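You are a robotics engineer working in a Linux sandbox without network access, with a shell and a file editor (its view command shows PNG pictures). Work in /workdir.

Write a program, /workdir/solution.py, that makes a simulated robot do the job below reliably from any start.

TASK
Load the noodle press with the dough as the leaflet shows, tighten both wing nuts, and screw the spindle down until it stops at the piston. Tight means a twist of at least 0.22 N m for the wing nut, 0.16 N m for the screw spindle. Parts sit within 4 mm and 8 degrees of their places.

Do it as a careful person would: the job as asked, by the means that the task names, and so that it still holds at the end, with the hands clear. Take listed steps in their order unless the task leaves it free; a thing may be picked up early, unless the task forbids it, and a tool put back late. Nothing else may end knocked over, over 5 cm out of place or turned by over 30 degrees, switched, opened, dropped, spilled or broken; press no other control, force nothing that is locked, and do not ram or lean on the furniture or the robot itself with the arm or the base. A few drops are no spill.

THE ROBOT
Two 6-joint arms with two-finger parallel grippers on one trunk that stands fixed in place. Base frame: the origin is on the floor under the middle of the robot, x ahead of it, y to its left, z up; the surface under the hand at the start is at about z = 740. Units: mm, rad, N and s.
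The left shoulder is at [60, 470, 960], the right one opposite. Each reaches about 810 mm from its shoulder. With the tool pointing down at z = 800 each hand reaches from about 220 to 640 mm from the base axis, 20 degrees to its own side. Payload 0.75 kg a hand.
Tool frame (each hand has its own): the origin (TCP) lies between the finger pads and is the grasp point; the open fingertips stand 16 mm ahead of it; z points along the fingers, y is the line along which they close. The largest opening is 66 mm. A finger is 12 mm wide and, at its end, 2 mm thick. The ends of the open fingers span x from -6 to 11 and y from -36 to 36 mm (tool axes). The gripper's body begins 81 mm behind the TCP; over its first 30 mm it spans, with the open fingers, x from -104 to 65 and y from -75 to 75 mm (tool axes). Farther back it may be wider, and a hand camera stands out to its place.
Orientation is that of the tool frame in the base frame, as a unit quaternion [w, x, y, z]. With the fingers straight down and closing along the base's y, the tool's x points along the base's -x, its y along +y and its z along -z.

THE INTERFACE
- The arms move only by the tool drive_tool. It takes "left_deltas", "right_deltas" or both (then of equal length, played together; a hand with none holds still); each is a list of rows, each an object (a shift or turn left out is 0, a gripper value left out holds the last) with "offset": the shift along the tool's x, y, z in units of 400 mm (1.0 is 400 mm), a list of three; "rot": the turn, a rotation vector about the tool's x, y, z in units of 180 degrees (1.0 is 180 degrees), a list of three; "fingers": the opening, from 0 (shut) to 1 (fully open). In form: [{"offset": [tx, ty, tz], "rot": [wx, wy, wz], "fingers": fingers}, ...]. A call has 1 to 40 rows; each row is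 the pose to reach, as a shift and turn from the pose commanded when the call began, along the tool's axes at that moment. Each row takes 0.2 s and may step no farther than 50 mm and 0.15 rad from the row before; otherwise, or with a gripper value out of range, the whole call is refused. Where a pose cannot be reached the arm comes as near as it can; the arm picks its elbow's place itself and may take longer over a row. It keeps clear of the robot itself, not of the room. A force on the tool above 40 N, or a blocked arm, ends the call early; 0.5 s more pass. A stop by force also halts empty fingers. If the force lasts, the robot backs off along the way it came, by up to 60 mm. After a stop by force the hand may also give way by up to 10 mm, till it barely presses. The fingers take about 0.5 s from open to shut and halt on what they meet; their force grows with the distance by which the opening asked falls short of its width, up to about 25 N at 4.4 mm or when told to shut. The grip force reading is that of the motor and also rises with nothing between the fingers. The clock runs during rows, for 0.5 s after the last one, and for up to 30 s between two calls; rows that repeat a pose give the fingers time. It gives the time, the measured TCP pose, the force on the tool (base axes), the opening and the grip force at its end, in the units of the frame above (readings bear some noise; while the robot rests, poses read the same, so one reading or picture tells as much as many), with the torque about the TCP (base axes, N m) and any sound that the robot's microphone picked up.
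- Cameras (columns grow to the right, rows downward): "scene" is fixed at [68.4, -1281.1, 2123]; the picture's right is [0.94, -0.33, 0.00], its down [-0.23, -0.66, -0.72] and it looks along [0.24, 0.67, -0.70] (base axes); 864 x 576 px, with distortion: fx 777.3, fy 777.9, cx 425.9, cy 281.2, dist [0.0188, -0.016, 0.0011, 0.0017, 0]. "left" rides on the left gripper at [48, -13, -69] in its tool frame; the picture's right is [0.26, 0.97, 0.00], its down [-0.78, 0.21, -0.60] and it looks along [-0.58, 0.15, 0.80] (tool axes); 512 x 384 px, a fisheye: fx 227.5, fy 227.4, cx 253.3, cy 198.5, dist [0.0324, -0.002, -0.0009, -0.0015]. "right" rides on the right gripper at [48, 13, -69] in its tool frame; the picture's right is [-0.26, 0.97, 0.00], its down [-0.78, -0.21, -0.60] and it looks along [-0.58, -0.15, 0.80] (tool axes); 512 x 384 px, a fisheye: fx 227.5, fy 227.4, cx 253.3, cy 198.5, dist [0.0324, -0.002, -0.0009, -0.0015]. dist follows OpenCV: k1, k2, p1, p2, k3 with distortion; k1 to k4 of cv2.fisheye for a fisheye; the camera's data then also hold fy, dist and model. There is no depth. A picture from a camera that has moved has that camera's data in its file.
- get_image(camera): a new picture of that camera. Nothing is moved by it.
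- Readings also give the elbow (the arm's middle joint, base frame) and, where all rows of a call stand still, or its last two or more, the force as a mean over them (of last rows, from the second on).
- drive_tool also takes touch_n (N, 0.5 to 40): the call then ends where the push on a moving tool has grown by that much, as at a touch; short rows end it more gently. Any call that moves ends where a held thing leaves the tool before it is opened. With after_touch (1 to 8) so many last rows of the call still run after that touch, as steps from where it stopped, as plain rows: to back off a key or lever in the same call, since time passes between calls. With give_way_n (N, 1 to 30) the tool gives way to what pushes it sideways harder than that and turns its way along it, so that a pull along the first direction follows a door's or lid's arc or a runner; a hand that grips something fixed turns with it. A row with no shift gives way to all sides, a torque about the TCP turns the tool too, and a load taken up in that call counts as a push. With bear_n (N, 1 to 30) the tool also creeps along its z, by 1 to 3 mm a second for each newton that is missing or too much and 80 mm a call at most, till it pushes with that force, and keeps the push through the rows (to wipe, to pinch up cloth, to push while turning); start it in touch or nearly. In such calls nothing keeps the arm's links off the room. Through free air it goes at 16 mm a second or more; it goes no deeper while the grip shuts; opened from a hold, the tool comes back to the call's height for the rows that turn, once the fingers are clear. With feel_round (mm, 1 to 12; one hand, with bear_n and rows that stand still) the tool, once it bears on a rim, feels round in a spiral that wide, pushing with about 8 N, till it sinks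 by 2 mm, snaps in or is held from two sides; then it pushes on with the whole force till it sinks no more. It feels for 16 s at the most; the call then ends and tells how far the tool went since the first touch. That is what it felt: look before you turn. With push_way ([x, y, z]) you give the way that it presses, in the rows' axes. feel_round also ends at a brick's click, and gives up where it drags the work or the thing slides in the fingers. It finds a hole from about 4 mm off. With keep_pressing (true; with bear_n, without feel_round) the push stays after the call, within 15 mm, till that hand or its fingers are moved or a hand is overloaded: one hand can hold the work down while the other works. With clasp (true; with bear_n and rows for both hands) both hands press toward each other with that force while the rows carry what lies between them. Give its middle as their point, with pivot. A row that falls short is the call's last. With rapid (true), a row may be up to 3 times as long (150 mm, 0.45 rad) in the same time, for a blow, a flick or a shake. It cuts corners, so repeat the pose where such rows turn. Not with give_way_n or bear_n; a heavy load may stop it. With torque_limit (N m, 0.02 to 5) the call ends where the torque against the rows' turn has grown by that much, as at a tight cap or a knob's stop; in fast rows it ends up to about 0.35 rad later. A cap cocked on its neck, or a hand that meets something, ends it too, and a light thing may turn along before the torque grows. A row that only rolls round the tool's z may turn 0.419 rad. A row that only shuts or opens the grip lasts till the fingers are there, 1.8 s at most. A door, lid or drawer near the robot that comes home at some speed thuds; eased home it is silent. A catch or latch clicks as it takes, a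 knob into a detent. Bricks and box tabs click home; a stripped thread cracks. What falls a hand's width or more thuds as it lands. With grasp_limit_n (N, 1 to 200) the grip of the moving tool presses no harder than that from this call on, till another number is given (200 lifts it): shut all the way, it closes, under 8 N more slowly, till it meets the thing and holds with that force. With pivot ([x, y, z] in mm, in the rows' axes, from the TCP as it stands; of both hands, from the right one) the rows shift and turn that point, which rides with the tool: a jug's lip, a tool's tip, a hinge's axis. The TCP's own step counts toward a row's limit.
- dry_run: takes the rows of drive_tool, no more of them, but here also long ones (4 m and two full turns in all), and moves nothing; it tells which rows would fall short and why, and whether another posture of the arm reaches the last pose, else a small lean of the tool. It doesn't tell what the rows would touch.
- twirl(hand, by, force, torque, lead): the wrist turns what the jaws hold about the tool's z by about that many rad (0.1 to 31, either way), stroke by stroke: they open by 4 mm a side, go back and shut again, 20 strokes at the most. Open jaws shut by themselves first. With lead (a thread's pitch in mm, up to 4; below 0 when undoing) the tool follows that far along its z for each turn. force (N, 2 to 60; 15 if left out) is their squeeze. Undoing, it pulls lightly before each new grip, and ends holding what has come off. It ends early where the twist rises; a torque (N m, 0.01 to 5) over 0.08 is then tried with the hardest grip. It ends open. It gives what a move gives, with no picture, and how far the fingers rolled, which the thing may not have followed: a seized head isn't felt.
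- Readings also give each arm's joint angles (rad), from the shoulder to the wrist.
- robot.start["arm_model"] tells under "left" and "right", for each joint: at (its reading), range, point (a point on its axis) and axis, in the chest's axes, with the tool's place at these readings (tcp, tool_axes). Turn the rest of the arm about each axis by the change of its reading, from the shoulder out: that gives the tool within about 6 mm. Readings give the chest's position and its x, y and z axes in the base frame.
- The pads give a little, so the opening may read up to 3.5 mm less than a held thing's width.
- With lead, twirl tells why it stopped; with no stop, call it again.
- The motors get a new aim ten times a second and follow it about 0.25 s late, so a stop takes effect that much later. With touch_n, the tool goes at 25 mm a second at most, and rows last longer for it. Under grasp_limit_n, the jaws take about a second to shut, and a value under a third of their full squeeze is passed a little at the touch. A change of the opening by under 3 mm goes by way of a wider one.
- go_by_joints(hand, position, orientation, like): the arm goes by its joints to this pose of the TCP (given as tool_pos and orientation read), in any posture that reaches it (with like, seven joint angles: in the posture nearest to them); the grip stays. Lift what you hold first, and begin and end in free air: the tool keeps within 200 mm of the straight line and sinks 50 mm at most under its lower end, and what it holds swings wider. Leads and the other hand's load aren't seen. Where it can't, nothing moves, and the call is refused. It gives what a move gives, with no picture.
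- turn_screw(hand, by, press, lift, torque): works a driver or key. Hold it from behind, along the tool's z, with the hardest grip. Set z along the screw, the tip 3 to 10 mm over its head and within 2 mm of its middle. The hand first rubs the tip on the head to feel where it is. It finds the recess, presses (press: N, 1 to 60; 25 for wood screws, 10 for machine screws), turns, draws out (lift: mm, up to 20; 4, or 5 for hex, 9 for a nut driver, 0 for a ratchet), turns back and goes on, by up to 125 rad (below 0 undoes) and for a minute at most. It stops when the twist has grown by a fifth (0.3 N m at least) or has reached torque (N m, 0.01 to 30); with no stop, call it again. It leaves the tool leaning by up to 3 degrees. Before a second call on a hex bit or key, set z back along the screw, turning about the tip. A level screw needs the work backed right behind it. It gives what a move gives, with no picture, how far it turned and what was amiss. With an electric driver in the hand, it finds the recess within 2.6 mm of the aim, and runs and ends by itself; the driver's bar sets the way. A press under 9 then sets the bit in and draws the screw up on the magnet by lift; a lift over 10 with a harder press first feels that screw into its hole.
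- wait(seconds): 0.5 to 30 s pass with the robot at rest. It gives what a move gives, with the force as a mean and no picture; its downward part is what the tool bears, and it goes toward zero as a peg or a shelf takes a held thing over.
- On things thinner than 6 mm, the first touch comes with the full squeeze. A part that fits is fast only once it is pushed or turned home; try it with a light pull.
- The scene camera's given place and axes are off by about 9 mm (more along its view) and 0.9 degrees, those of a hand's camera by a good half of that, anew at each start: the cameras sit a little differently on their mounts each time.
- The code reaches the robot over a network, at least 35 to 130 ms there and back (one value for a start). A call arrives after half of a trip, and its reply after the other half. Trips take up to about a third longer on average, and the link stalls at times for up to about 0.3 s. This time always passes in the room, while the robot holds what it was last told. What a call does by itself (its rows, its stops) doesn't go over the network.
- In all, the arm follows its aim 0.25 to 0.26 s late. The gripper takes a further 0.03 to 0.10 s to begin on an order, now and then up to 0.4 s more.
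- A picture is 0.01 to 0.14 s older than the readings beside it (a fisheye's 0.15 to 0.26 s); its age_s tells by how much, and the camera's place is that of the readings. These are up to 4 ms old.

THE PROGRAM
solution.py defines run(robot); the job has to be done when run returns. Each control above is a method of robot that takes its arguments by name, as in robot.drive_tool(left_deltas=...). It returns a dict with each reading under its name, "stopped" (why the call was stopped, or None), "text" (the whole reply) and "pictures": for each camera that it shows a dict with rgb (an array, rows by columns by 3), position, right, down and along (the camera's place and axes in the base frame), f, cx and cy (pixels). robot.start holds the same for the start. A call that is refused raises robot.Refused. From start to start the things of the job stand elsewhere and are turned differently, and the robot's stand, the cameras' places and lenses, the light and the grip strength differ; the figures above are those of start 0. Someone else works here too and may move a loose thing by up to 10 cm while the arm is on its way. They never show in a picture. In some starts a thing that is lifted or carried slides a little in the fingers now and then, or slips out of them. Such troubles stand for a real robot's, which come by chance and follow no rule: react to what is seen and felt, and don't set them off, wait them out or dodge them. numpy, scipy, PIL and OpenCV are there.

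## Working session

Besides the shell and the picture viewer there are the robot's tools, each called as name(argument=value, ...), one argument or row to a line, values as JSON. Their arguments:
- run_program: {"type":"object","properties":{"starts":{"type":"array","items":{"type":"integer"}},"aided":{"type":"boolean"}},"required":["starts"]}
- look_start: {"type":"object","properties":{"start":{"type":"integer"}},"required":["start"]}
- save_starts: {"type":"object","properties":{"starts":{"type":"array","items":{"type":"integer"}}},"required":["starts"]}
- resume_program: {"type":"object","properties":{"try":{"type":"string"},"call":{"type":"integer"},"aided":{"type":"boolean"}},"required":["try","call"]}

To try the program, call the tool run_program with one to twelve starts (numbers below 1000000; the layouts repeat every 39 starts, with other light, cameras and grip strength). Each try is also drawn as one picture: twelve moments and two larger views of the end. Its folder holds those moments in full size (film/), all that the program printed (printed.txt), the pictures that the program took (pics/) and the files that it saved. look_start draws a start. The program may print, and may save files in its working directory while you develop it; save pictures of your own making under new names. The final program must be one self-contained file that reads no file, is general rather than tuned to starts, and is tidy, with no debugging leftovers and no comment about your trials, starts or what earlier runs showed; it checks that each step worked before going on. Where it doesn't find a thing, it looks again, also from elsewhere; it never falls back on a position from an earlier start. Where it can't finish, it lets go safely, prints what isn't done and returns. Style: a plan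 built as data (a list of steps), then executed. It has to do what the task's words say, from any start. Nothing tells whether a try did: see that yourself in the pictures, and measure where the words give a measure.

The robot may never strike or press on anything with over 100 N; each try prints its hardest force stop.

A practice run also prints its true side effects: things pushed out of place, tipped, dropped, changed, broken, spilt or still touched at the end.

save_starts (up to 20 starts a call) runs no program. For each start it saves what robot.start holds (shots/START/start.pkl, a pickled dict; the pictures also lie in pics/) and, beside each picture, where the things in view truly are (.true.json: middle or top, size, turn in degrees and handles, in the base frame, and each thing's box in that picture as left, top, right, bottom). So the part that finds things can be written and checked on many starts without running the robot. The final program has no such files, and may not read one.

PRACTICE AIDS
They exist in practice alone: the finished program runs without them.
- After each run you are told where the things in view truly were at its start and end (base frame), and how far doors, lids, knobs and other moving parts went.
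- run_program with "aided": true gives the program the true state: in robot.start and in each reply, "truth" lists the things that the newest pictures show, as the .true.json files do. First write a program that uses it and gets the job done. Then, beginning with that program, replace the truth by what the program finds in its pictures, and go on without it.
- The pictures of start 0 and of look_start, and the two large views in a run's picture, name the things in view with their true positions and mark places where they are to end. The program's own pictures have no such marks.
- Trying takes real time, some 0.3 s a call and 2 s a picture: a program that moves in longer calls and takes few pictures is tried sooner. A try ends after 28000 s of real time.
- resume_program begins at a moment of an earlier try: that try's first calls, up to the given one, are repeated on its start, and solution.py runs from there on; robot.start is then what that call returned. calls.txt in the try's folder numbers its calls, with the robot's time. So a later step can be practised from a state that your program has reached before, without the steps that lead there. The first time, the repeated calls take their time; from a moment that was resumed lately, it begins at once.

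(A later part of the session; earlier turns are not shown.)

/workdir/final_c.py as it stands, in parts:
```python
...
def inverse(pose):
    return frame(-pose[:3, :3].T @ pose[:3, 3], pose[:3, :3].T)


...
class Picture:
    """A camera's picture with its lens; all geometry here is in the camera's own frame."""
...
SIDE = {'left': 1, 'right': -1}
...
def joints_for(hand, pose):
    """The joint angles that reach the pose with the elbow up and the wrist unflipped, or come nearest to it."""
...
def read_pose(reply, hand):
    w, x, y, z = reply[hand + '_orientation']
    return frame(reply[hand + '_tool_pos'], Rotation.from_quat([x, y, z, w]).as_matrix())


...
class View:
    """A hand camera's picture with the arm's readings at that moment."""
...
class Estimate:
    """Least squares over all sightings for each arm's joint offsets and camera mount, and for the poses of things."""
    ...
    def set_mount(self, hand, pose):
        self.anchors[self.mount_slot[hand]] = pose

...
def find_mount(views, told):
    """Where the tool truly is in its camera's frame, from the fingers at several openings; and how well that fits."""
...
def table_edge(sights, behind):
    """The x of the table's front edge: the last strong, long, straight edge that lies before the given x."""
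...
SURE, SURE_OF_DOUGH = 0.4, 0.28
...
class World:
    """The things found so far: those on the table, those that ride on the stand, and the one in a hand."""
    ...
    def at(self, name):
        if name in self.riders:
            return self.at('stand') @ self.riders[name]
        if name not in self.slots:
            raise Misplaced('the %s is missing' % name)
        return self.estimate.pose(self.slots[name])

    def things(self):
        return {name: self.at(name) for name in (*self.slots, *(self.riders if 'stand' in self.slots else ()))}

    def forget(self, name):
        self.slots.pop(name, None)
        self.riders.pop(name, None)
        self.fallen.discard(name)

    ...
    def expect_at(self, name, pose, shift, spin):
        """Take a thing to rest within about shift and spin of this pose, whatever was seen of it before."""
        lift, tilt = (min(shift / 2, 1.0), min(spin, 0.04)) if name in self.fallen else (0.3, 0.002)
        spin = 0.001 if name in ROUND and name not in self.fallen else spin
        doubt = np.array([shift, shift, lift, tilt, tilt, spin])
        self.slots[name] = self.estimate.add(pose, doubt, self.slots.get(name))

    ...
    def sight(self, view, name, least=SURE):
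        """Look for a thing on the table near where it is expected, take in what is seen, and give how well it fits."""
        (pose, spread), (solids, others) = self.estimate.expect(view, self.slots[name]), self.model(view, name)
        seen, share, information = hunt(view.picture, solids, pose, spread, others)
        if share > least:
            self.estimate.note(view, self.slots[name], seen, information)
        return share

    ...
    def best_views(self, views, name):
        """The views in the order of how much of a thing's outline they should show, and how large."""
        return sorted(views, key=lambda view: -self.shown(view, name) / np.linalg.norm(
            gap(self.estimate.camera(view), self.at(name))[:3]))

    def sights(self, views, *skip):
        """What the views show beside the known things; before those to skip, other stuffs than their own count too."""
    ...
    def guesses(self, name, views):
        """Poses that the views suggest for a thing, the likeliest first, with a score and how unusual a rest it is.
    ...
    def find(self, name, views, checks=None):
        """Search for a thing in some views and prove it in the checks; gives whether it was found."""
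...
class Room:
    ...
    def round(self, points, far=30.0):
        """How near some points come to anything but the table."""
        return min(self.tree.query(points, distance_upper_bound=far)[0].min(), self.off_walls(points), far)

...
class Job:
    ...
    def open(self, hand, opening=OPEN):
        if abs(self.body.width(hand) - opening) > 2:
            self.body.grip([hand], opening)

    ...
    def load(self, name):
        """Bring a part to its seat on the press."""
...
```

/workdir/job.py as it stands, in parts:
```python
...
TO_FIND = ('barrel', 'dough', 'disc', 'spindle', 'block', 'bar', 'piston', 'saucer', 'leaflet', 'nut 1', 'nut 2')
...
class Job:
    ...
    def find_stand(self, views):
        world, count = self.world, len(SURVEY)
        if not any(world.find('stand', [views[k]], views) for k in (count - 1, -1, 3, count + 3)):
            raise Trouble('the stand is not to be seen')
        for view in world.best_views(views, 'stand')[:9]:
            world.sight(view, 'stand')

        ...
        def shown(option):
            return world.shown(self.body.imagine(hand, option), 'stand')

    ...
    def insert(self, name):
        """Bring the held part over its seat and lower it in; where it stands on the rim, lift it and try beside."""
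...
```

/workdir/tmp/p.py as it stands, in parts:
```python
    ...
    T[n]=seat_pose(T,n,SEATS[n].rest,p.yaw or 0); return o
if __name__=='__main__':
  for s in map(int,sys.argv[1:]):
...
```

```bash
cd /workdir; grep -n "nut\|find" runs/071_start237/trace.txt | head -30; ls runs/070_start237/pics | grep png | sed -n 1,90p | tr '\n' ' '; cat runs/070_start237/pics/$(ls runs/070_start237/pics | grep json | sed -n 5p); cat tmp/sheet.py; grep -n "STEP 6" -A45 runs/071_start246/trace.txt | cut -c1-200
```

```text
1:#0 t0 STEP 0 find where the cameras sit on the hands
4:#4 t3 STEP 1 find the press and its parts
8:#33 t51  find stand True
21:#33 t51  find barrel True
25:#33 t51  find dough True
29:#33 t51  find disc True
33:#33 t51  find spindle True
37:#33 t51  find block True
41:#33 t51  find bar True
45:#33 t51  find piston True
49:#33 t51  find saucer True
53:#33 t51  find leaflet True
54:#33 t51   sight nut 1 p14 0.78 [ 339.7 -245.7] 0.4 d [-0.3 -5.7] TRUE [336.0, -247.0] z0.0 yaw-180.0 tilt0
55:#33 t51   sight nut 1 p14 0.81 [ 339.9 -245.4] 0.3 d [0.2 0.3] TRUE [336.0, -247.0] z0.0 yaw-180.0 tilt0
56:#33 t51   sight nut 1 p14 0.86 [ 340.1 -245.9] 0.0 d [ 0.2 -0.5] TRUE [336.0, -247.0] z0.0 yaw-180.0 tilt0
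57:#33 t51  find nut 1 True
58:#33 t51   sight nut 2 p14 0.81 [ 402.  -318.1] 27.2 d [  2.  -10.1] TRUE [399.0, -320.0] z0.0 yaw-151.0 tilt0
59:#33 t51   sight nut 2 p14 0.82 [ 402.6 -318.6] 27.8 d [ 0.5 -0.6] TRUE [399.0, -320.0] z0.0 yaw-151.0 tilt0
60:#33 t51   sight nut 2 p14 0.75 [ 402.4 -318.4] 28.0 d [-0.2  0.2] TRUE [399.0, -320.0] z0.0 yaw-151.0 tilt0
61:#33 t51  find nut 2 True
103:#81 t172  find dough True
000_left.png 000_right.png 000_scene.png 002_left.png 003_right.png 012_left.png 014_left.png 017_left.png 019_left.png 022_left.png 024_left.png 028_right.png 030_right.png 033_right.png 035_right.png 038_right.png 040_right.png 044_left.png 047_left.png 050_left.png 054_left.png 056_left.png 065_left.png 070_left.png 072_left.png 076_left.png 078_left.png 081_left.png 083_left.png 087_left.png 090_left.png 092_left.png 095_left.png 098_left.png 100_left.png 102_left.png 107_left.png 112_left.png 114_left.png 121_left.png 123_left.png 126_left.png 128_left.png 132_left.png 137_right.png 139_right.png 144_right.png 146_right.png 151_right.png 156_left.png 159_left.png 161_left.png 164_left.png 168_left.png 170_left.png 172_left.png 175_left.png 177_left.png 181_left.png 183_left.png 185_left.png 188_left.png 190_left.png 193_left.png 195_left.png 197_left.png 199_left.png 201_left.png 203_left.png 207_right.png 209_right.png 212_right.png 214_right.png 216_right.png 218_right.png 221_right.png 223_right.png 225_right.png 231_left.png 234_right.png 245_left.png 246_right.png 250_right.png 253_right.png 256_right.png 258_right.png 260_right.png 262_right.png 267_right.png 270_right.png {"position": [291.3, -87.1, 1116.1], "right": [0.2501, 0.9681, -0.0192], "down": [0.7855, -0.1914, 0.5886], "along": [0.5661, -0.1623, -0.8083], "f": 227.5, "cx": 253.3, "cy": 198.5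, "fy": 227.4, "dist": [0.0324, -0.002, -0.0009, -0.0015], "model": "fisheye", "age_s": 0.206}import sys,glob,os,cv2,numpy as np
run,a,b=sys.argv[1],int(sys.argv[2]),int(sys.argv[3]); cols=int(sys.argv[4]) if len(sys.argv)>4 else 4
calls=[l.split() for l in open(f'/workdir/runs/{run}/calls.txt')]
looks=[(int(c[0]),c[1]) for c in calls if c[-1]=='get_image']
pics=[p for p in sorted(glob.glob(f'/workdir/runs/{run}/pics/*.png')) if not os.path.basename(p).startswith('000')]
T=[]
for (n,t),p in zip(looks,pics):
    if a<=n<=b:
        im=cv2.resize(cv2.imread(p),(400,300),interpolation=cv2.INTER_AREA); cv2.putText(im,f'#{n} {t}s {os.path.basename(p)[4]}',(4,18),0,0.6,(0,255,255),2); T.append(im)
while len(T)%cols: T.append(T[0]*0)
cv2.imwrite('/workdir/tmp/m.png',np.vstack([np.hstack(T[i:i+cols]) for i in range(0,len(T),cols)])); print(len(T),len(looks),len(pics))
127:#106 t206 STEP 6 slide the press within reach for screwing
128-#106 t206  spot [(array([520.5,  69.6]), 0), (array([380.5, -90.4]), 0)] ['bar']
129-#106 t206  plan bar right merit -6.2 lean 0 side -18 yaw 0
130-#110 t221   sight bar p42 0.75 [ 623.6 -162.4] 112.0 d [1.6 1.1] TRUE [621.0, -165.0] z0.0 yaw112.0 tilt0
131-#111 t225   alight hop30 [ 0.2  1.1  2.7  0.1 -0.4  0.4] F [-3.7, -2.9, 5.0]
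132-#112 t227   alight hop10 [-1.   0.3  2.3 -0.2  0.5 -0.2] F [-13.2, -7.7, 7.3]
133-#113 t229   alight hop10 [-0.1  0.2  2.6 -0.1 -0.2 -0.2] F [-5.5, -4.1, 6.3]
134-#114 t231   alight hop10 [-0.8  0.1  2.5 -0.1 -0.1 -0. ] F [-9.3, -5.5, 8.5]
135-#115 t231   sight bar p43 0.74 [ 624.  -162.1] 112.1 d [0.3 0.3] TRUE [621.0, -165.0] z0.0 yaw112.0 tilt0
136-#116 t233   alight hop10 [ 0.6  2.7  2.5  0.5 -0.3  0.3] F [-11.6, -6.4, 7.3]
137-#117 t235   alight hop10 [ 1.3  1.7  2.6  0.3 -0.5 -0.1] F [-6.7, -3.7, 5.7]
138-#118 t237   alight hop10 [ 0.9  1.8  2.5  0.1 -0.3  0.1] F [-3.1, -2.2, 7.2]
139-#119 t239   alight hop10 [-0.3  0.5  2.4 -0.1  0.   0.1] F [-15.4, -8.7, 10.5]
140-#120 t241   alight hop10 [-0.5  1.5  2.6  0.3  0.   0.1] F [-7.3, -3.8, 10.3]
141-#121 t243   alight hop10 [-0.2  1.5  2.5  0.   0.   0.1] F [-14.1, -6.7, 10.8]
142-#122 t244   grip [(24.9, 31.7)] F [[-9.0, -6.0, 9.3]]
143-#124 t246   held bar p44 0.64 0.7 0.69  d [-0.1  0.1 -2.8  0.1 -0.7 -1. ]  tilt 12.1 TRUE [618.0, -167.0] z18.0 yaw113.0 tilt13
144-#126 t254   held bar p45 0.61 0.66 0.7  d [-0.2  0.4 -3.2  0.3 -0.5 -0.9]  tilt 0.4 TRUE [366.0, -401.0] z32.0 yaw-90.0 tilt0
145-#127 t258   alight hop30 [-0.9 -0.2  1.3  0.1 -0.2 -0.1] F [-2.0, -1.8, 10.2]
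146-#130 t261   sight bar p46 0.65 [ 368.9 -399.8] -90.1 d [-1.1  0.2] TRUE [365.0, -401.0] z0.0 yaw-90.0 tilt0
147-#134 t271   sight stand p47 0.82 [520.5  69.6] -0.2 d [ 0. -0.] 
148-#137 t278   sight stand p48 0.78 [521.5  70.7] 0.5 d [1.  1.1] 
149-#139 t281   grip [(13.6, 31.6), (13.6, 31.7)] F [[-7.3, 2.1, 1.0], [-7.6, -5.2, 1.7]]
150-#146 t293   sight stand p49 0.82 [377.1 -89.1] -3.1 d [-2.   0.5] 
151-#147 t293   sight stand p50 0.78 [379.7 -89.1] -2.9 d [2.6 0. ] 
```

```bash
cd /workdir; grep get_image runs/070_start237/calls.txt | sed -n 45,82p | tr '\n' ';'; python3 tmp/sheet.py 070_start237 128 180 4; grep -n "" runs/070_start246/calls.txt | sed -n 100,175p | awk '{printf "%s %s %s; ",$1,$2,$4}'
```

```text
123 246.1 s get_image;127 252.6 s get_image;132 262.5 s get_image;134 266.2 s get_image;136 272.1 s get_image;138 307.9 s get_image;141 343.2 s get_image;143 347.1 s get_image;145 353.2 s get_image;147 387.1 s get_image;149 390.9 s get_image;152 426.2 s get_image;154 430.1 s get_image;156 436.2 s get_image;158 470.1 s get_image;160 474.0 s get_image;162 508.0 s get_image;164 510.7 s get_image;166 514.0 s get_image;168 517.5 s get_image;170 519.6 s get_image;172 523.1 s get_image;176 529.9 s get_image;178 532.6 s get_image;180 535.9 s get_image;182 539.4 s get_image;184 541.4 s get_image;186 544.9 s get_image;188 578.4 s get_image;190 582.1 s get_image;192 588.0 s get_image;197 627.5 s get_image;200 641.0 s get_image;210 663.7 s get_image;211 670.6 s get_image;215 689.4 s get_image;217 699.5 s get_image;220 709.9 s get_image;24 130 130
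100:100 197.1 drive_tool; 101:101 197.2 get_image; 102:102 199.6 drive_tool; 103:103 199.6 get_image; 104:104 202.0 drive_tool; 105:105 202.1 get_image; 106:106 203.7 drive_tool; 107:107 205.1 drive_tool; 108:108 206.7 drive_tool; 109:109 206.7 get_image; 110:110 215.9 drive_tool; 111:111 220.5 drive_tool; 112:112 221.7 drive_tool; 113:113 221.8 get_image; 114:114 225.0 drive_tool; 115:115 226.9 drive_tool; 116:116 228.9 drive_tool; 117:117 230.9 drive_tool; 118:118 231.0 get_image; 119:119 233.4 drive_tool; 120:120 235.3 drive_tool; 121:121 237.3 drive_tool; 122:122 239.3 drive_tool; 123:123 241.3 drive_tool; 124:124 243.3 drive_tool; 125:125 244.1 drive_tool; 126:126 245.5 drive_tool; 127:127 248.2 go_by_joints; 128:128 249.8 drive_tool; 129:129 250.8 drive_tool; 130:130 250.9 get_image; 131:131 254.2 drive_tool; 132:132 256.1 drive_tool; 133:133 258.4 drive_tool; 134:134 260.4 drive_tool; 135:135 260.4 get_image; 136:136 262.9 drive_tool; 137:137 264.9 drive_tool; 138:138 266.9 drive_tool; 139:139 268.9 drive_tool; 140:140 270.9 drive_tool; 141:141 272.9 drive_tool; 142:142 274.1 drive_tool; 143:143 275.7 drive_tool; 144:144 275.8 get_image; 145:145 284.0 drive_tool; 146:146 284.1 get_image; 147:147 287.9 drive_tool; 148:148 289.1 drive_tool; 149:149 290.7 drive_tool; 150:150 290.7 get_image; 151:151 292.4 drive_tool; 152:152 296.4 drive_tool; 153:153 300.4 drive_tool; 154:154 300.4 get_image; 155:155 302.6 drive_tool; 156:156 307.2 drive_tool; 157:157 307.3 get_image; 158:158 309.5 drive_tool; 159:159 310.9 drive_tool; 160:160 315.7 drive_tool; 161:161 316.9 drive_tool; 162:162 318.0 drive_tool; 163:163 319.2 drive_tool; 164:164 320.4 drive_tool; 165:165 321.8 drive_tool; 166:166 323.0 drive_tool; 167:167 324.7 drive_tool; 168:168 324.8 get_image; 169:169 325.1 get_image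; 170:170 329.2 drive_tool; 171:171 335.9 drive_tool; 172:172 337.1 drive_tool; 173:173 337.2 get_image; 174:174 340.6 drive_tool; 175:175 340.7 get_image; 
```

View /workdir/tmp/m.png

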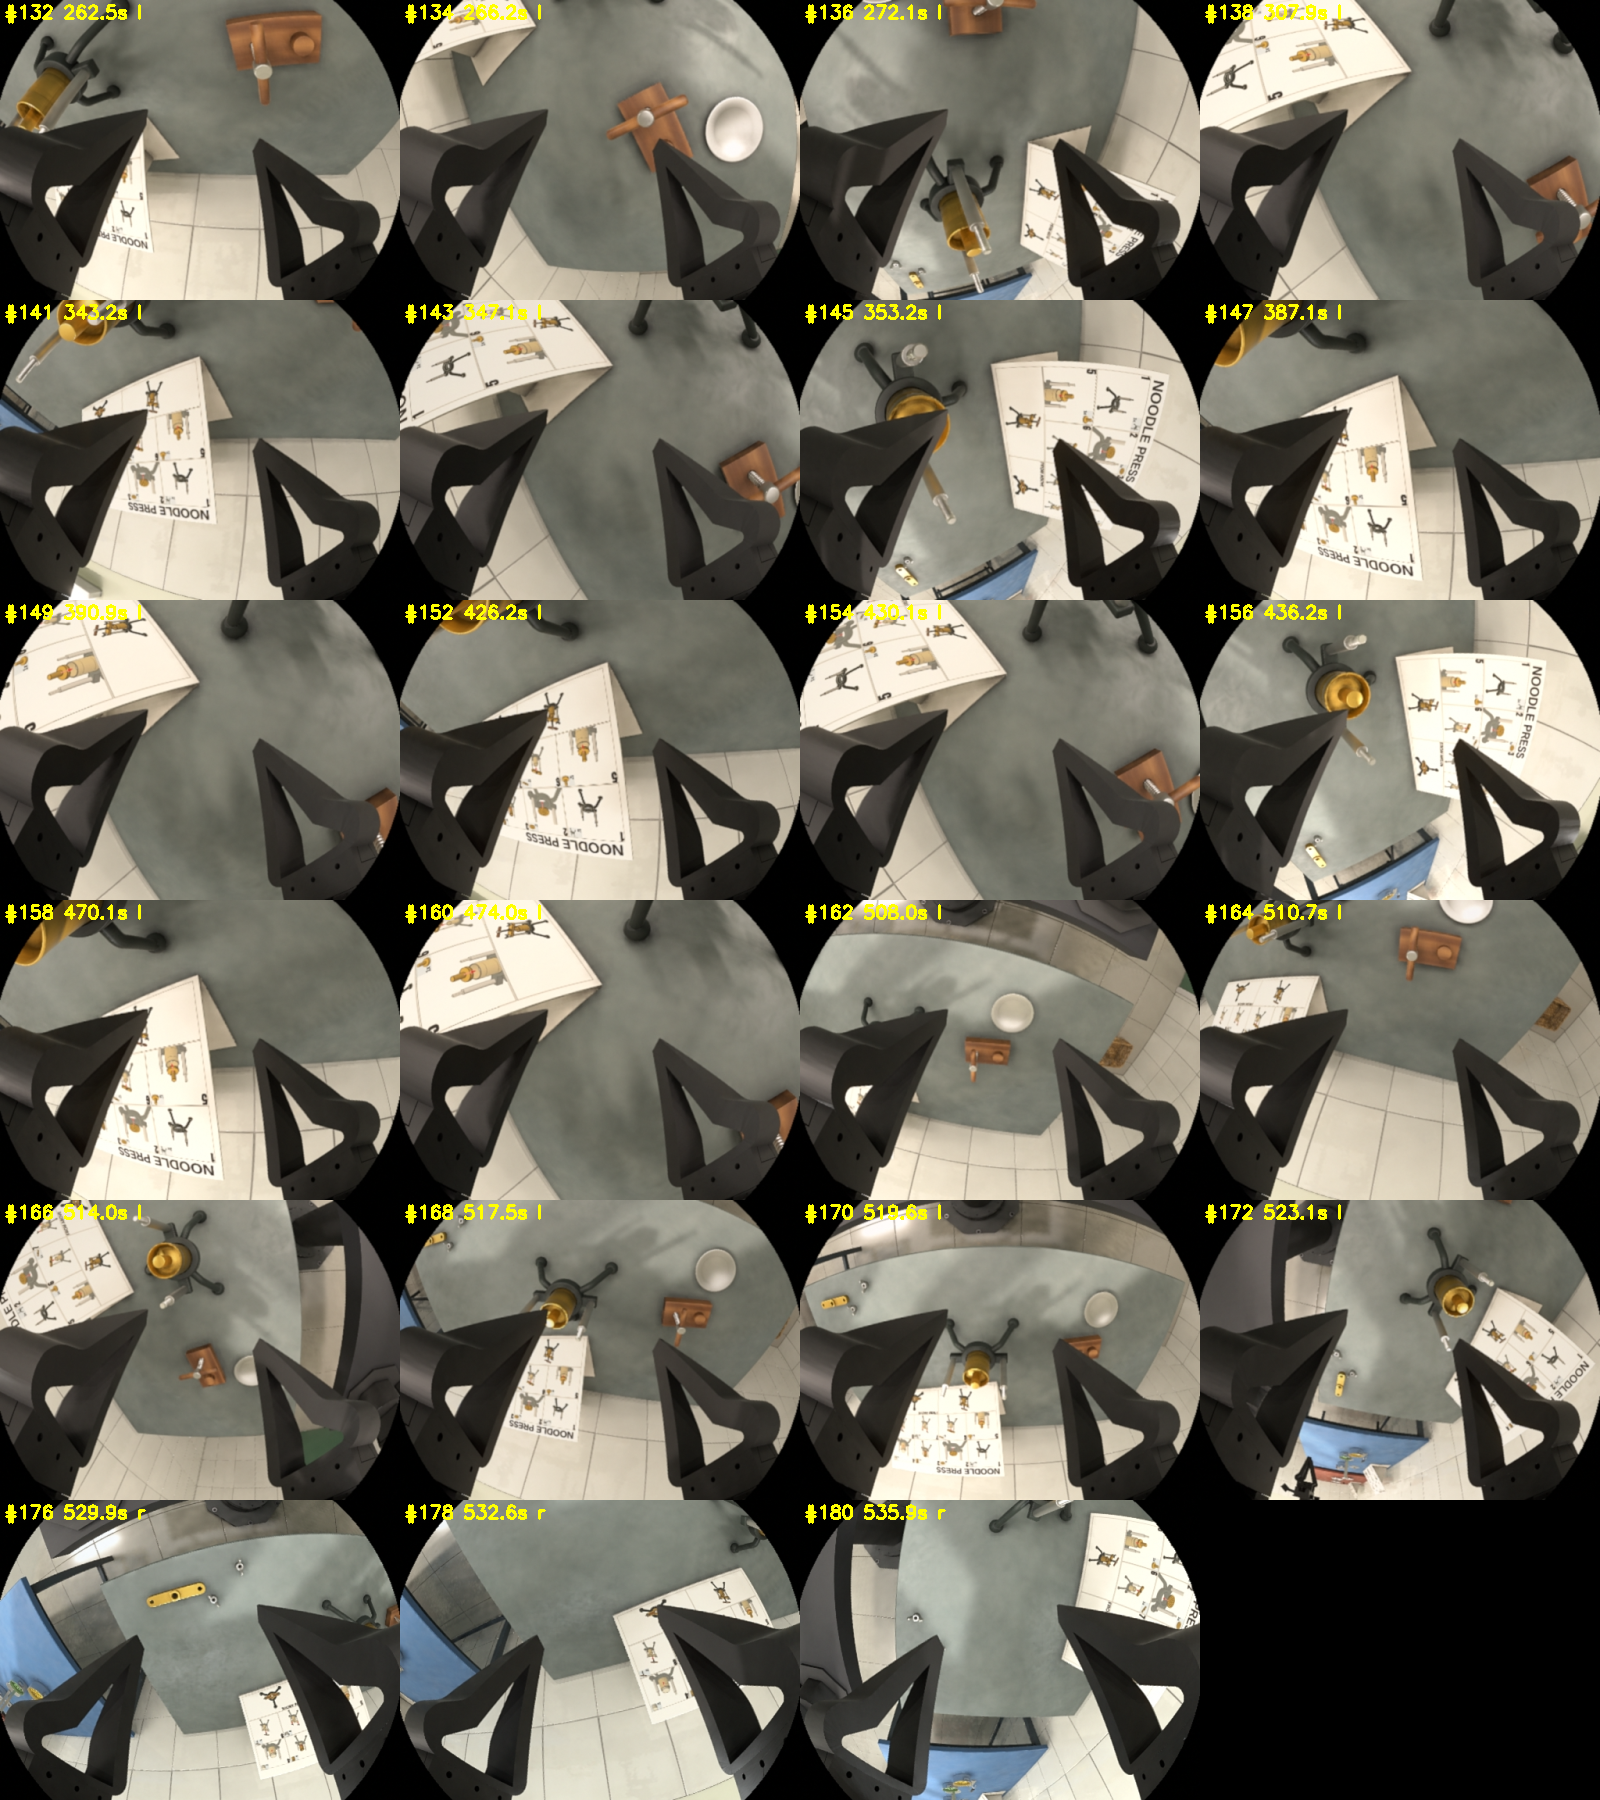

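```bash
cd /workdir; grep -n "class Picture" -A32 geo.py; grep -n "View" est.py kin.py | head; sed -n 1,74p kin.py | grep -n "def " ; cat runs/070_start237/pics/000_left.json; head -36 runs/070_start237/calls.txt | tr '\n' ';'
```

```text
222:class Picture:
223-    """A camera's picture with its lens; all geometry here is in the camera's own frame."""
224-
225-    def __init__(self, shot):
226-        self.rgb = np.asarray(shot['rgb'])
227-        self.focus, self.middle = np.array([shot['f'], shot.get('fy', shot['f'])]), np.array([shot['cx'], shot['cy']])
228-        self.lens, self.fisheye = np.array(shot.get('dist', np.zeros(5)), float), shot.get('model') == 'fisheye'
229-        axes = Rotation.from_matrix(np.column_stack([shot['right'], shot['down'], shot['along']])).as_matrix()
230-        self.told = frame(shot['position'], axes)
231-        self.colour = cv2.GaussianBlur(self.rgb.astype(np.float32), (0, 0), 0.6)
232-        self.glare = cv2.dilate((self.colour @ GREY > 243).astype(np.float32), np.ones((7, 7)))
233-        self.height, self.width = self.rgb.shape[:2]
234-
235-    def pixels(self, points):
236-        points = np.atleast_2d(points)
237-        k = self.lens
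238-        if self.fisheye:
239-            side = np.hypot(points[:, 0], points[:, 1]) + 1e-9
240-            angle = np.arctan2(side, points[:, 2])
241-            s = np.minimum(angle, 1.6) ** 2
242-            flat = points[:, :2] * (angle * (1 + s * (k[0] + s * (k[1] + s * (k[2] + s * k[3])))) / side)[:, None]
243-        else:
244-            x, y = (points[:, :2] / np.maximum(points[:, 2:], 1e-6)).T
245-            s = np.minimum(x * x + y * y, 2.0)
246-            grow = 1 + s * (k[0] + s * (k[1] + s * k[4]))
247-            flat = np.column_stack([x * grow + 2 * k[2] * x * y + k[3] * (s + 2 * x * x),
248-                                    y * grow + 2 * k[3] * x * y + k[2] * (s + 2 * y * y)])
249-        return flat * self.focus + self.middle
250-
251-    def rays(self, pixels):
252-        pixels = np.atleast_2d(pixels).astype(float)
253-        flat = (pixels - self.middle) / self.focus
254-        if not self.fisheye:
est.py:12:class View:
est.py:84:        self.sightings.append((View(view.hand, None, view.joints, view.reading, view.width), slot, seen, information))
11:def shoulder(hand):
15:def about_y(angle):
20:def about_z(angle):
25:def chain(hand, q):
39:def joints_for(hand, pose):
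53:def stretch(hand, pose):
57:def bearing(hand, place):
62:def pointing(place, yaw, lean=0.0, toward=None):
68:def read_pose(reply, hand):
73:def read_joints(reply, hand):
{"position": [301.9, 218.0, 1121.7], "right": [-0.2528, 0.9673, 0.0178], "down": [0.7864, 0.1947, 0.5863], "along": [0.5637, 0.1622, -0.81], "f": 227.5, "cx": 253.3, "cy": 198.5, "fy": 227.4, "dist": [0.0324, -0.002, -0.0009, -0.0015], "model": "fisheye", "age_s": 0.226}1 1.4 s drive_tool;2 1.5 s get_image;3 1.6 s get_image;4 2.7 s drive_tool;5 8.0 s go_by_joints;6 10.2 s drive_tool;7 11.0 s go_by_joints;8 14.0 s drive_tool;9 15.8 s drive_tool;10 15.9 s get_image;11 18.5 s drive_tool;12 18.7 s get_image;13 21.9 s drive_tool;14 22.0 s get_image;15 25.4 s drive_tool;16 25.5 s get_image;17 27.5 s drive_tool;18 27.6 s get_image;19 31.0 s drive_tool;20 31.1 s get_image;21 34.9 s drive_tool;22 36.7 s drive_tool;23 36.7 s get_image;24 39.3 s drive_tool;25 39.4 s get_image;26 42.6 s drive_tool;27 42.7 s get_image;28 46.1 s drive_tool;29 46.2 s get_image;30 48.2 s drive_tool;31 48.3 s get_image;32 51.7 s drive_tool;33 51.7 s get_image;34 85.5 s drive_tool;35 89.3 s drive_tool;36 89.4 s get_image;
```

```bash
cd /workdir; cat kin.py | sed -n 1,80p; cat est.py; python3 - <<'E'
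import pickle
L=pickle.load(open('/workdir/runs/071_start237/log.pkl','rb'))
print([k for k in L[0][2]]); print({k:v for k,v in L[0][2]['pictures']['left'].items() if k!='rgb'})
E
```

```text
from geo import *


# ---------------------------------------------------------------- arms

SIDE = {'left': 1, 'right': -1}
UPPER, FORE, WRIST, CROOK = math.hypot(300, 60), 300.0, 200.0, math.atan2(60, 300)
DOWNWARD = np.diag([-1.0, 1.0, -1.0])


def shoulder(hand):
    return np.array([60.0, 470.0 * SIDE[hand], 960.0])


def about_y(angle):
    c, s = math.cos(angle), math.sin(angle)
    return np.array([[c, 0, s], [0, 1, 0], [-s, 0, c]])


def about_z(angle):
    c, s = math.cos(angle), math.sin(angle)
    return np.array([[c, -s, 0], [s, c, 0], [0, 0, 1]])


def chain(hand, q):
    """The tool's pose at six joint angles, and a point on each joint's axis with that axis."""
    side, base = SIDE[hand], shoulder(hand)
    swing = about_z(-side * q[0])
    elbow = base + UPPER * (swing @ about_y(q[1] + CROOK))[:, 2]
    fore = swing @ about_y(q[1] + q[2])
    wrist = elbow + FORE * fore[:, 2]
    rolled = fore @ about_z(-side * q[3])
    tool = rolled @ about_y(q[4]) @ about_z(-side * q[5])
    points = np.array([base, base, elbow, wrist, wrist, wrist])
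    axes = np.array([-side * Z, swing[:, 1], swing[:, 1], -side * fore[:, 2], rolled[:, 1], -side * tool[:, 2]])
    return frame(wrist + WRIST * tool[:, 2], tool), points, axes


def joints_for(hand, pose):
    """The joint angles that reach the pose with the elbow up and the wrist unflipped, or come nearest to it."""
    side = SIDE[hand]
    reach = pose[:3, 3] - WRIST * pose[:3, 2] - shoulder(hand)
    span = np.linalg.norm(reach)
    heading, slope = math.atan2(reach[1], reach[0]), math.acos(reach[2] / span)
    span = min(max(span, 60.0), UPPER + FORE - 0.5)
    upper = slope - math.acos((UPPER ** 2 + span ** 2 - FORE ** 2) / (2 * UPPER * span))
    fore = upper + math.acos((span ** 2 - UPPER ** 2 - FORE ** 2) / (2 * UPPER * FORE))
    rest = (about_z(heading) @ about_y(fore)).T @ pose[:3, :3]
    return np.array([-side * heading, upper - CROOK, fore - upper + CROOK, -side * math.atan2(rest[1, 2], rest[0, 2]),
                     math.acos(np.clip(rest[2, 2], -1, 1)), -side * math.atan2(rest[2, 1], -rest[2, 0])])


def stretch(hand, pose):
    return np.linalg.norm(pose[:3, 3] - WRIST * pose[:3, 2] - shoulder(hand))


def bearing(hand, place):
    way = np.asarray(place)[:2] - shoulder(hand)[:2]
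    return math.atan2(way[1], way[0])


def pointing(place, yaw, lean=0.0, toward=None):
    """Fingers down with the tool's -x along yaw, then leant so that they point toward that heading."""
    toward = yaw if toward is None else toward
    return frame(place, turn(lean * np.array([math.sin(toward), -math.cos(toward), 0])) @ about_z(yaw) @ DOWNWARD)


def read_pose(reply, hand):
    w, x, y, z = reply[hand + '_orientation']
    return frame(reply[hand + '_tool_pos'], Rotation.from_quat([x, y, z, w]).as_matrix())


def read_joints(reply, hand):
    return np.array(reply[hand + '_joint angles'])[[0, 1, 3, 4, 5, 6]]
from geo import *
from kin import *


# ---------------------------------------------------------------- what is where

OFFSET_DOUBT = np.radians([1.5, 0.8, 0.8, 4.0, 1.5, 4.0])
MOUNT_DOUBT = np.array([0.6, 0.6, 1.0, 0.004, 0.004, 0.004])
VIEW_DOUBT = np.array([0.45, 0.45, 0.45, 0.003, 0.003, 0.003])


class View:
    """A hand camera's picture with the arm's readings at that moment."""

    def __init__(self, hand, picture, joints, reading, width):
        self.hand, self.picture, self.joints, self.reading, self.width = hand, picture, joints, reading, width


class Estimate:
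    """Least squares over all sightings for each arm's joint offsets and camera mount, and for the poses of things."""

    def __init__(self, mounts):
        self.anchors, self.sightings = [], []
        self.state, self.prior, self.covariance = np.zeros(0), np.zeros(0), np.zeros((0, 0))
        self.offset_slot = {hand: self.add(None, OFFSET_DOUBT) for hand in SIDE}
        self.mount_slot = {hand: self.add(mounts[hand], MOUNT_DOUBT) for hand in SIDE}

    def add(self, anchor, doubt, spare=None):
        """Take in six more unknowns and give their slot, which is the spare one if no sighting rests on that."""
        if spare is None or any(slot == spare for _, slot, _, _ in self.sightings):
            spare = len(self.anchors)
            self.anchors.append(None)
            self.state, self.prior = np.pad(self.state, (0, 6)), np.pad(self.prior, (0, 6))
            self.covariance = np.pad(self.covariance, (0, 6))
        own = slice(6 * spare, 6 * spare + 6)
        self.anchors[spare] = anchor
        self.prior[own], self.covariance[own, own] = 1 / np.square(doubt), np.diag(np.square(doubt))
        return spare

    def pose(self, slot):
        return nudge(self.anchors[slot], self.state.reshape(-1, 6)[slot])

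    def offsets(self, hand):
        return self.state.reshape(-1, 6)[self.offset_slot[hand]]

    def mount(self, hand):
        return self.pose(self.mount_slot[hand])

    def set_mount(self, hand, pose):
        self.anchors[self.mount_slot[hand]] = pose

    def tool(self, hand, joints, reading):
        """The true pose of a tool at these readings."""
        return chain(hand, joints + self.offsets(hand))[0] @ inverse(chain(hand, joints)[0]) @ reading

    def camera(self, view):
        return self.tool(view.hand, view.joints, view.reading) @ self.mount(view.hand)

    def linear(self, view, slot):
        """A thing's pose as a view should show it, its slopes to the unknowns, their places, and the view's noise."""
        tool = self.tool(view.hand, view.joints, view.reading)
        camera, pose = tool @ self.mount(view.hand), self.pose(slot)
        _, points, axes = chain(view.hand, view.joints + self.offsets(view.hand))

        def shifts(ways):
            return np.hstack([ways, np.zeros((3, 3))])

        def spins(ways, about):
            return np.hstack([np.cross(ways, pose[:3, 3] - about), ways])

        own = tool[:3, :3].T
        back = block_diag(camera[:3, :3].T, camera[:3, :3].T)
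        slope = back @ np.vstack([-spins(axes, points), -shifts(own), -spins(own, camera[:3, 3]), np.eye(6)]).T
        noise = back @ np.vstack([shifts(own), spins(own, tool[:3, 3])]).T * VIEW_DOUBT
        slots = np.array([self.offset_slot[view.hand], self.mount_slot[view.hand], slot])
        return inverse(camera) @ pose, slope, (6 * slots[:, None] + np.arange(6)).ravel(), noise @ noise.T

    def expect(self, view, slot):
        """A thing's pose as a view should show it, and the spread of that (as for fit)."""
        pose, slope, index, noise = self.linear(view, slot)
        return pose, np.linalg.cholesky(slope @ self.covariance[np.ix_(index, index)] @ slope.T + noise)

    def note(self, view, slot, seen, information):
        self.sightings.append((View(view.hand, None, view.joints, view.reading, view.width), slot, seen, information))
        self.solve()

    def solve(self):
        for _ in range(2):
            normal, pull = np.diag(self.prior), -self.prior * self.state
            for view, slot, seen, information in self.sightings:
                pose, slope, index, noise = self.linear(view, slot)
                miss = gap(seen, pose)
                weight = information @ np.linalg.inv(np.eye(6) + noise @ information)
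                if view is not self.sightings[-1][0]:
                    weight = weight / max(1.0, math.sqrt(abs(miss @ weight @ miss) / 12))
                normal[np.ix_(index, index)] += slope.T @ weight @ slope
                pull[index] += slope.T @ weight @ miss
            self.covariance = np.linalg.inv(normal)
            self.state = self.state + self.covariance @ pull
['stopped', 'time', 'left_tool_pos', 'left_orientation', 'left_force', 'left_wrist_torque', 'left_grip_width', 'left_finger_force', 'left_joint angles', 'left_elbow', 'right_tool_pos', 'right_orientation', 'right_force', 'right_wrist_torque', 'right_grip_width', 'right_finger_force', 'right_joint angles', 'right_elbow', 'chest position', 'chest axes', 'truth', 'pictures', 'arm_model']
{'position': array([ 301.9,  218. , 1121.7]), 'right': array([-0.2528,  0.9673,  0.0178]), 'down': array([0.7864, 0.1947, 0.5863]), 'along': array([ 0.5637,  0.1622, -0.81  ]), 'f': 227.5, 'cx': 253.3, 'cy': 198.5, 'fy': 227.4, 'dist': array([ 0.0324, -0.002 , -0.0009, -0.0015]), 'model': 'fisheye', 'age_s': 0.226}
```

```bash
cd /workdir; cat > tmp/replay.py <<'E'
import sys,glob,json,os
sys.path.insert(0,'/workdir')
from job import *
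def shot(p):
    d=json.load(open(p[:-4]+'.json')); d['rgb']=cv2.imread(p)[...,::-1].copy(); return d
TOLD={}
def told(hand):
    s=SIDE[hand]
    if hand not in TOLD:
        import pickle
        L=pickle.load(open('/workdir/runs/071_start237/log.pkl','rb'))[0][2]
        p=dict(L['pictures'][hand]); p['rgb']=cv2.imdecode(p['rgb'],1)
        TOLD[hand]=inverse(read_pose(L,hand))@Picture(p).told
    return TOLD[hand]
def view(p,width=66.0):
    hand='left' if 'left' in os.path.basename(p) else 'right'; pic=Picture(shot(p)); pose=pic.told@inverse(told(hand))
    return View(hand,pic,joints_for(hand,pose),pose,width)
def setup(run):
    pics=sorted(glob.glob(f'/workdir/runs/{run}/pics/*.png')); first=[p for p in pics if os.path.basename(p).startswith('000')]; rest=pics[len(first):]
    job=Job.__new__(Job); job.estimate=Estimate({h:told(h) for h in SIDE}); job.world=World(job.estimate)
    for k,h in enumerate(SIDE):
        tool,share=find_mount([view([p for p in first if h in os.path.basename(p)][0]),view(rest[k],32)],inverse(told(h))); job.estimate.set_mount(h,inverse(tool))
    return job,[view(p) for p in rest[2:14]],rest
def survey(job,views,names=TO_FIND):
    w=job.world; job.find_stand(views); w.edge=table_edge(w.sights(views,'stand'),w.at('stand')[0,3]-70)
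    for n in names: w.find(n,views)
if __name__=='__main__':
    np.set_printoptions(precision=1,suppress=True)
    job,views,rest=setup(sys.argv[1]); w=job.world
    survey(job,views,TO_FIND[:-2])
    for n,p in w.things().items(): print(n,p[:3,3])
    _s=World.sight
    def s(self,v,n,least=SURE):
        r=_s(self,v,n,least); print(f'   {r:.2f}x{self.shown(v,n)}',end=''); return r
    World.sight=s
    _g=World.guesses
    def g(self,*a):
        for e in _g(self,*a): print('\n',e[0][:2,3],round(e[1],2),end=''); yield e
    World.guesses=g
    for n in TO_FIND[-2:]: print('\n',n,w.find(n,views),w.at(n)[:3,3])
E
time python3 tmp/replay.py 070_start237; python3 tmp/sheet.py 070_start237 5 33 4
```

```text
stand [524.6  71.3 739.8]
barrel [471.7 227.5 740. ]
dough [575.5 234.3 740. ]
disc [542.5 386.7 780. ]
spindle [553.5 327.8 740. ]
block [547.7 356.6 740.1]
bar [ 429.3 -134.9  739.9]
piston [ 354.6 -126.6  740. ]
saucer [421.6 389.5 740. ]
leaflet [822.7 -83.8 740.1]

 [ 340. -240.] 0.42   0.80x152   0.83x147   0.85x142   0.80x152   0.83x147   0.85x144
 nut 1 True [ 340.6 -245.4  740. ]

 [ 656. -644.] 0.38   0.28x127   0.13x125   0.50x115
 [ 404. -308.] 0.37   0.73x149   0.84x147   0.79x142   0.73x149   0.84x147   0.81x142
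 nut 2 True [ 403.8 -318.1  740. ]
12 130 130
real	0m38.588s
user	0m38.809s
sys	0m0.891s
```

View /workdir/tmp/m.png

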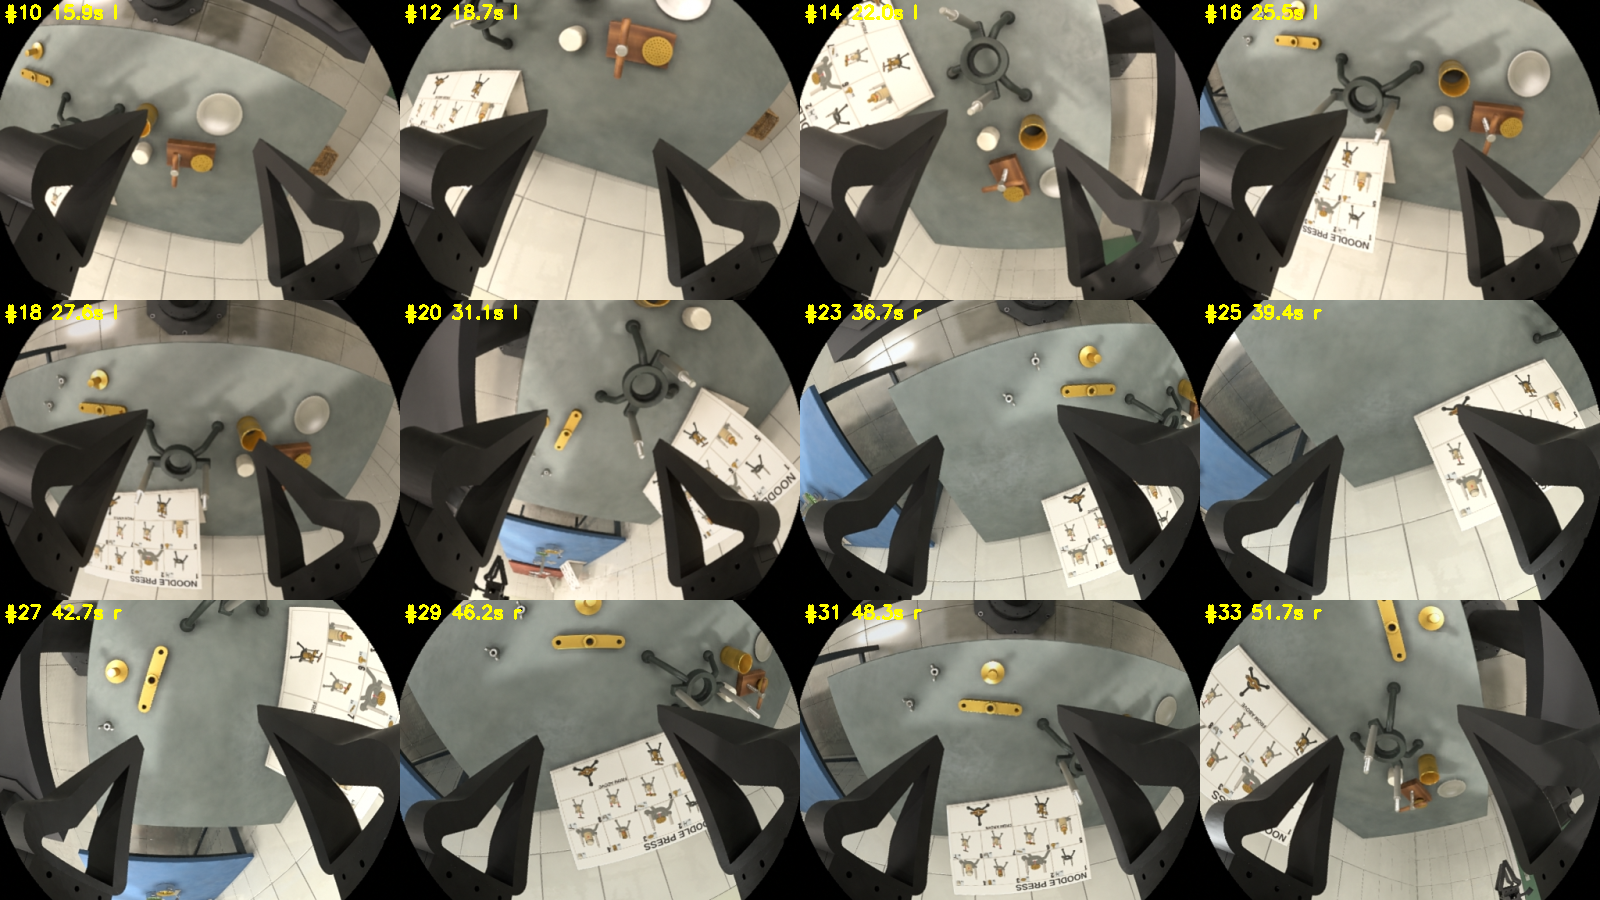

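```bash
cd /workdir; cat > tmp/rp2.py <<'E'
import sys; sys.path.insert(0,'/workdir/tmp')
from replay import *
np.set_printoptions(precision=1,suppress=True)
job,views,rest=setup(sys.argv[1]); w=job.world
survey(job,views,TO_FIND[:-1]); n='nut 2'
for pose,score,_ in w.guesses(n,views):
    w.expect_at(n,pose,3,0.08); print(pose[:2,3],f'{score:.2f}',[f'{w.sight(v,n,1):.2f}x{w.shown(v,n)}' for v in w.best_views(views,n)[:5]]); w.forget(n)
E
python3 tmp/rp2.py 070_start237; python3 tmp/sheet.py 070_start237 88 132 5
```

```text
[ 656. -644.] 0.38 ['0.28x127', '0.13x125', '0.50x115', '0.00x108', '0.35x112']
[ 404. -308.] 0.37 ['0.73x149', '0.84x147', '0.79x142', '0.66x137', '0.67x130']
[ 700. -592.] 0.37 ['0.38x125', '0.26x135', '0.17x123', '0.37x119', '0.15x129']
[ 404. -156.] 0.33 ['0.16x165', '0.28x159', '0.26x147', '0.25x148', '0.25x137']
[708. 124.] 0.33 ['0.23x138', '0.30x133', '0.33x124', '0.40x129', '0.32x106']
[ 712. -616.] 0.31 ['0.23x124', '0.24x135', '0.12x120', '0.31x114', '0.20x128']
[ 408. -120.] 0.30 ['0.32x169', '0.21x158', '0.24x157', '0.27x149', '0.29x131']
[ 592. -584.] 0.28 ['0.24x124', '0.45x124', '0.32x120', '0.33x105', '0.28x125']
[ 656. -620.] 0.26 ['0.29x128', '0.21x129', '0.10x125', '0.49x114', '0.33x113']
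[732. 124.] 0.24 ['0.27x131', '0.34x132', '0.30x128', '0.39x135', '0.00x101']
[ 452. -104.] 0.23 ['0.32x169', '0.32x143', '0.21x130', '0.18x121', '0.27x116']
[412. -92.] 0.22 ['0.23x169', '0.13x159', '0.16x153', '0.24x147', '0.25x138']
[ 656. -584.] 0.22 ['0.27x125', '0.21x130', '0.22x126', '0.54x117', '0.22x114']
[608. 252.] 0.21 ['0.12x147', '0.00x96', '0.18x79', '0.40x74', '0.31x62']
[ 324. -576.] 0.20 ['0.19x132', '0.21x127', '0.54x131', '0.00x0', '0.00x0']
[684. 120.] 0.19 ['0.23x138', '0.30x131', '0.32x126', '0.23x129', '0.21x121']
15 130 130
```

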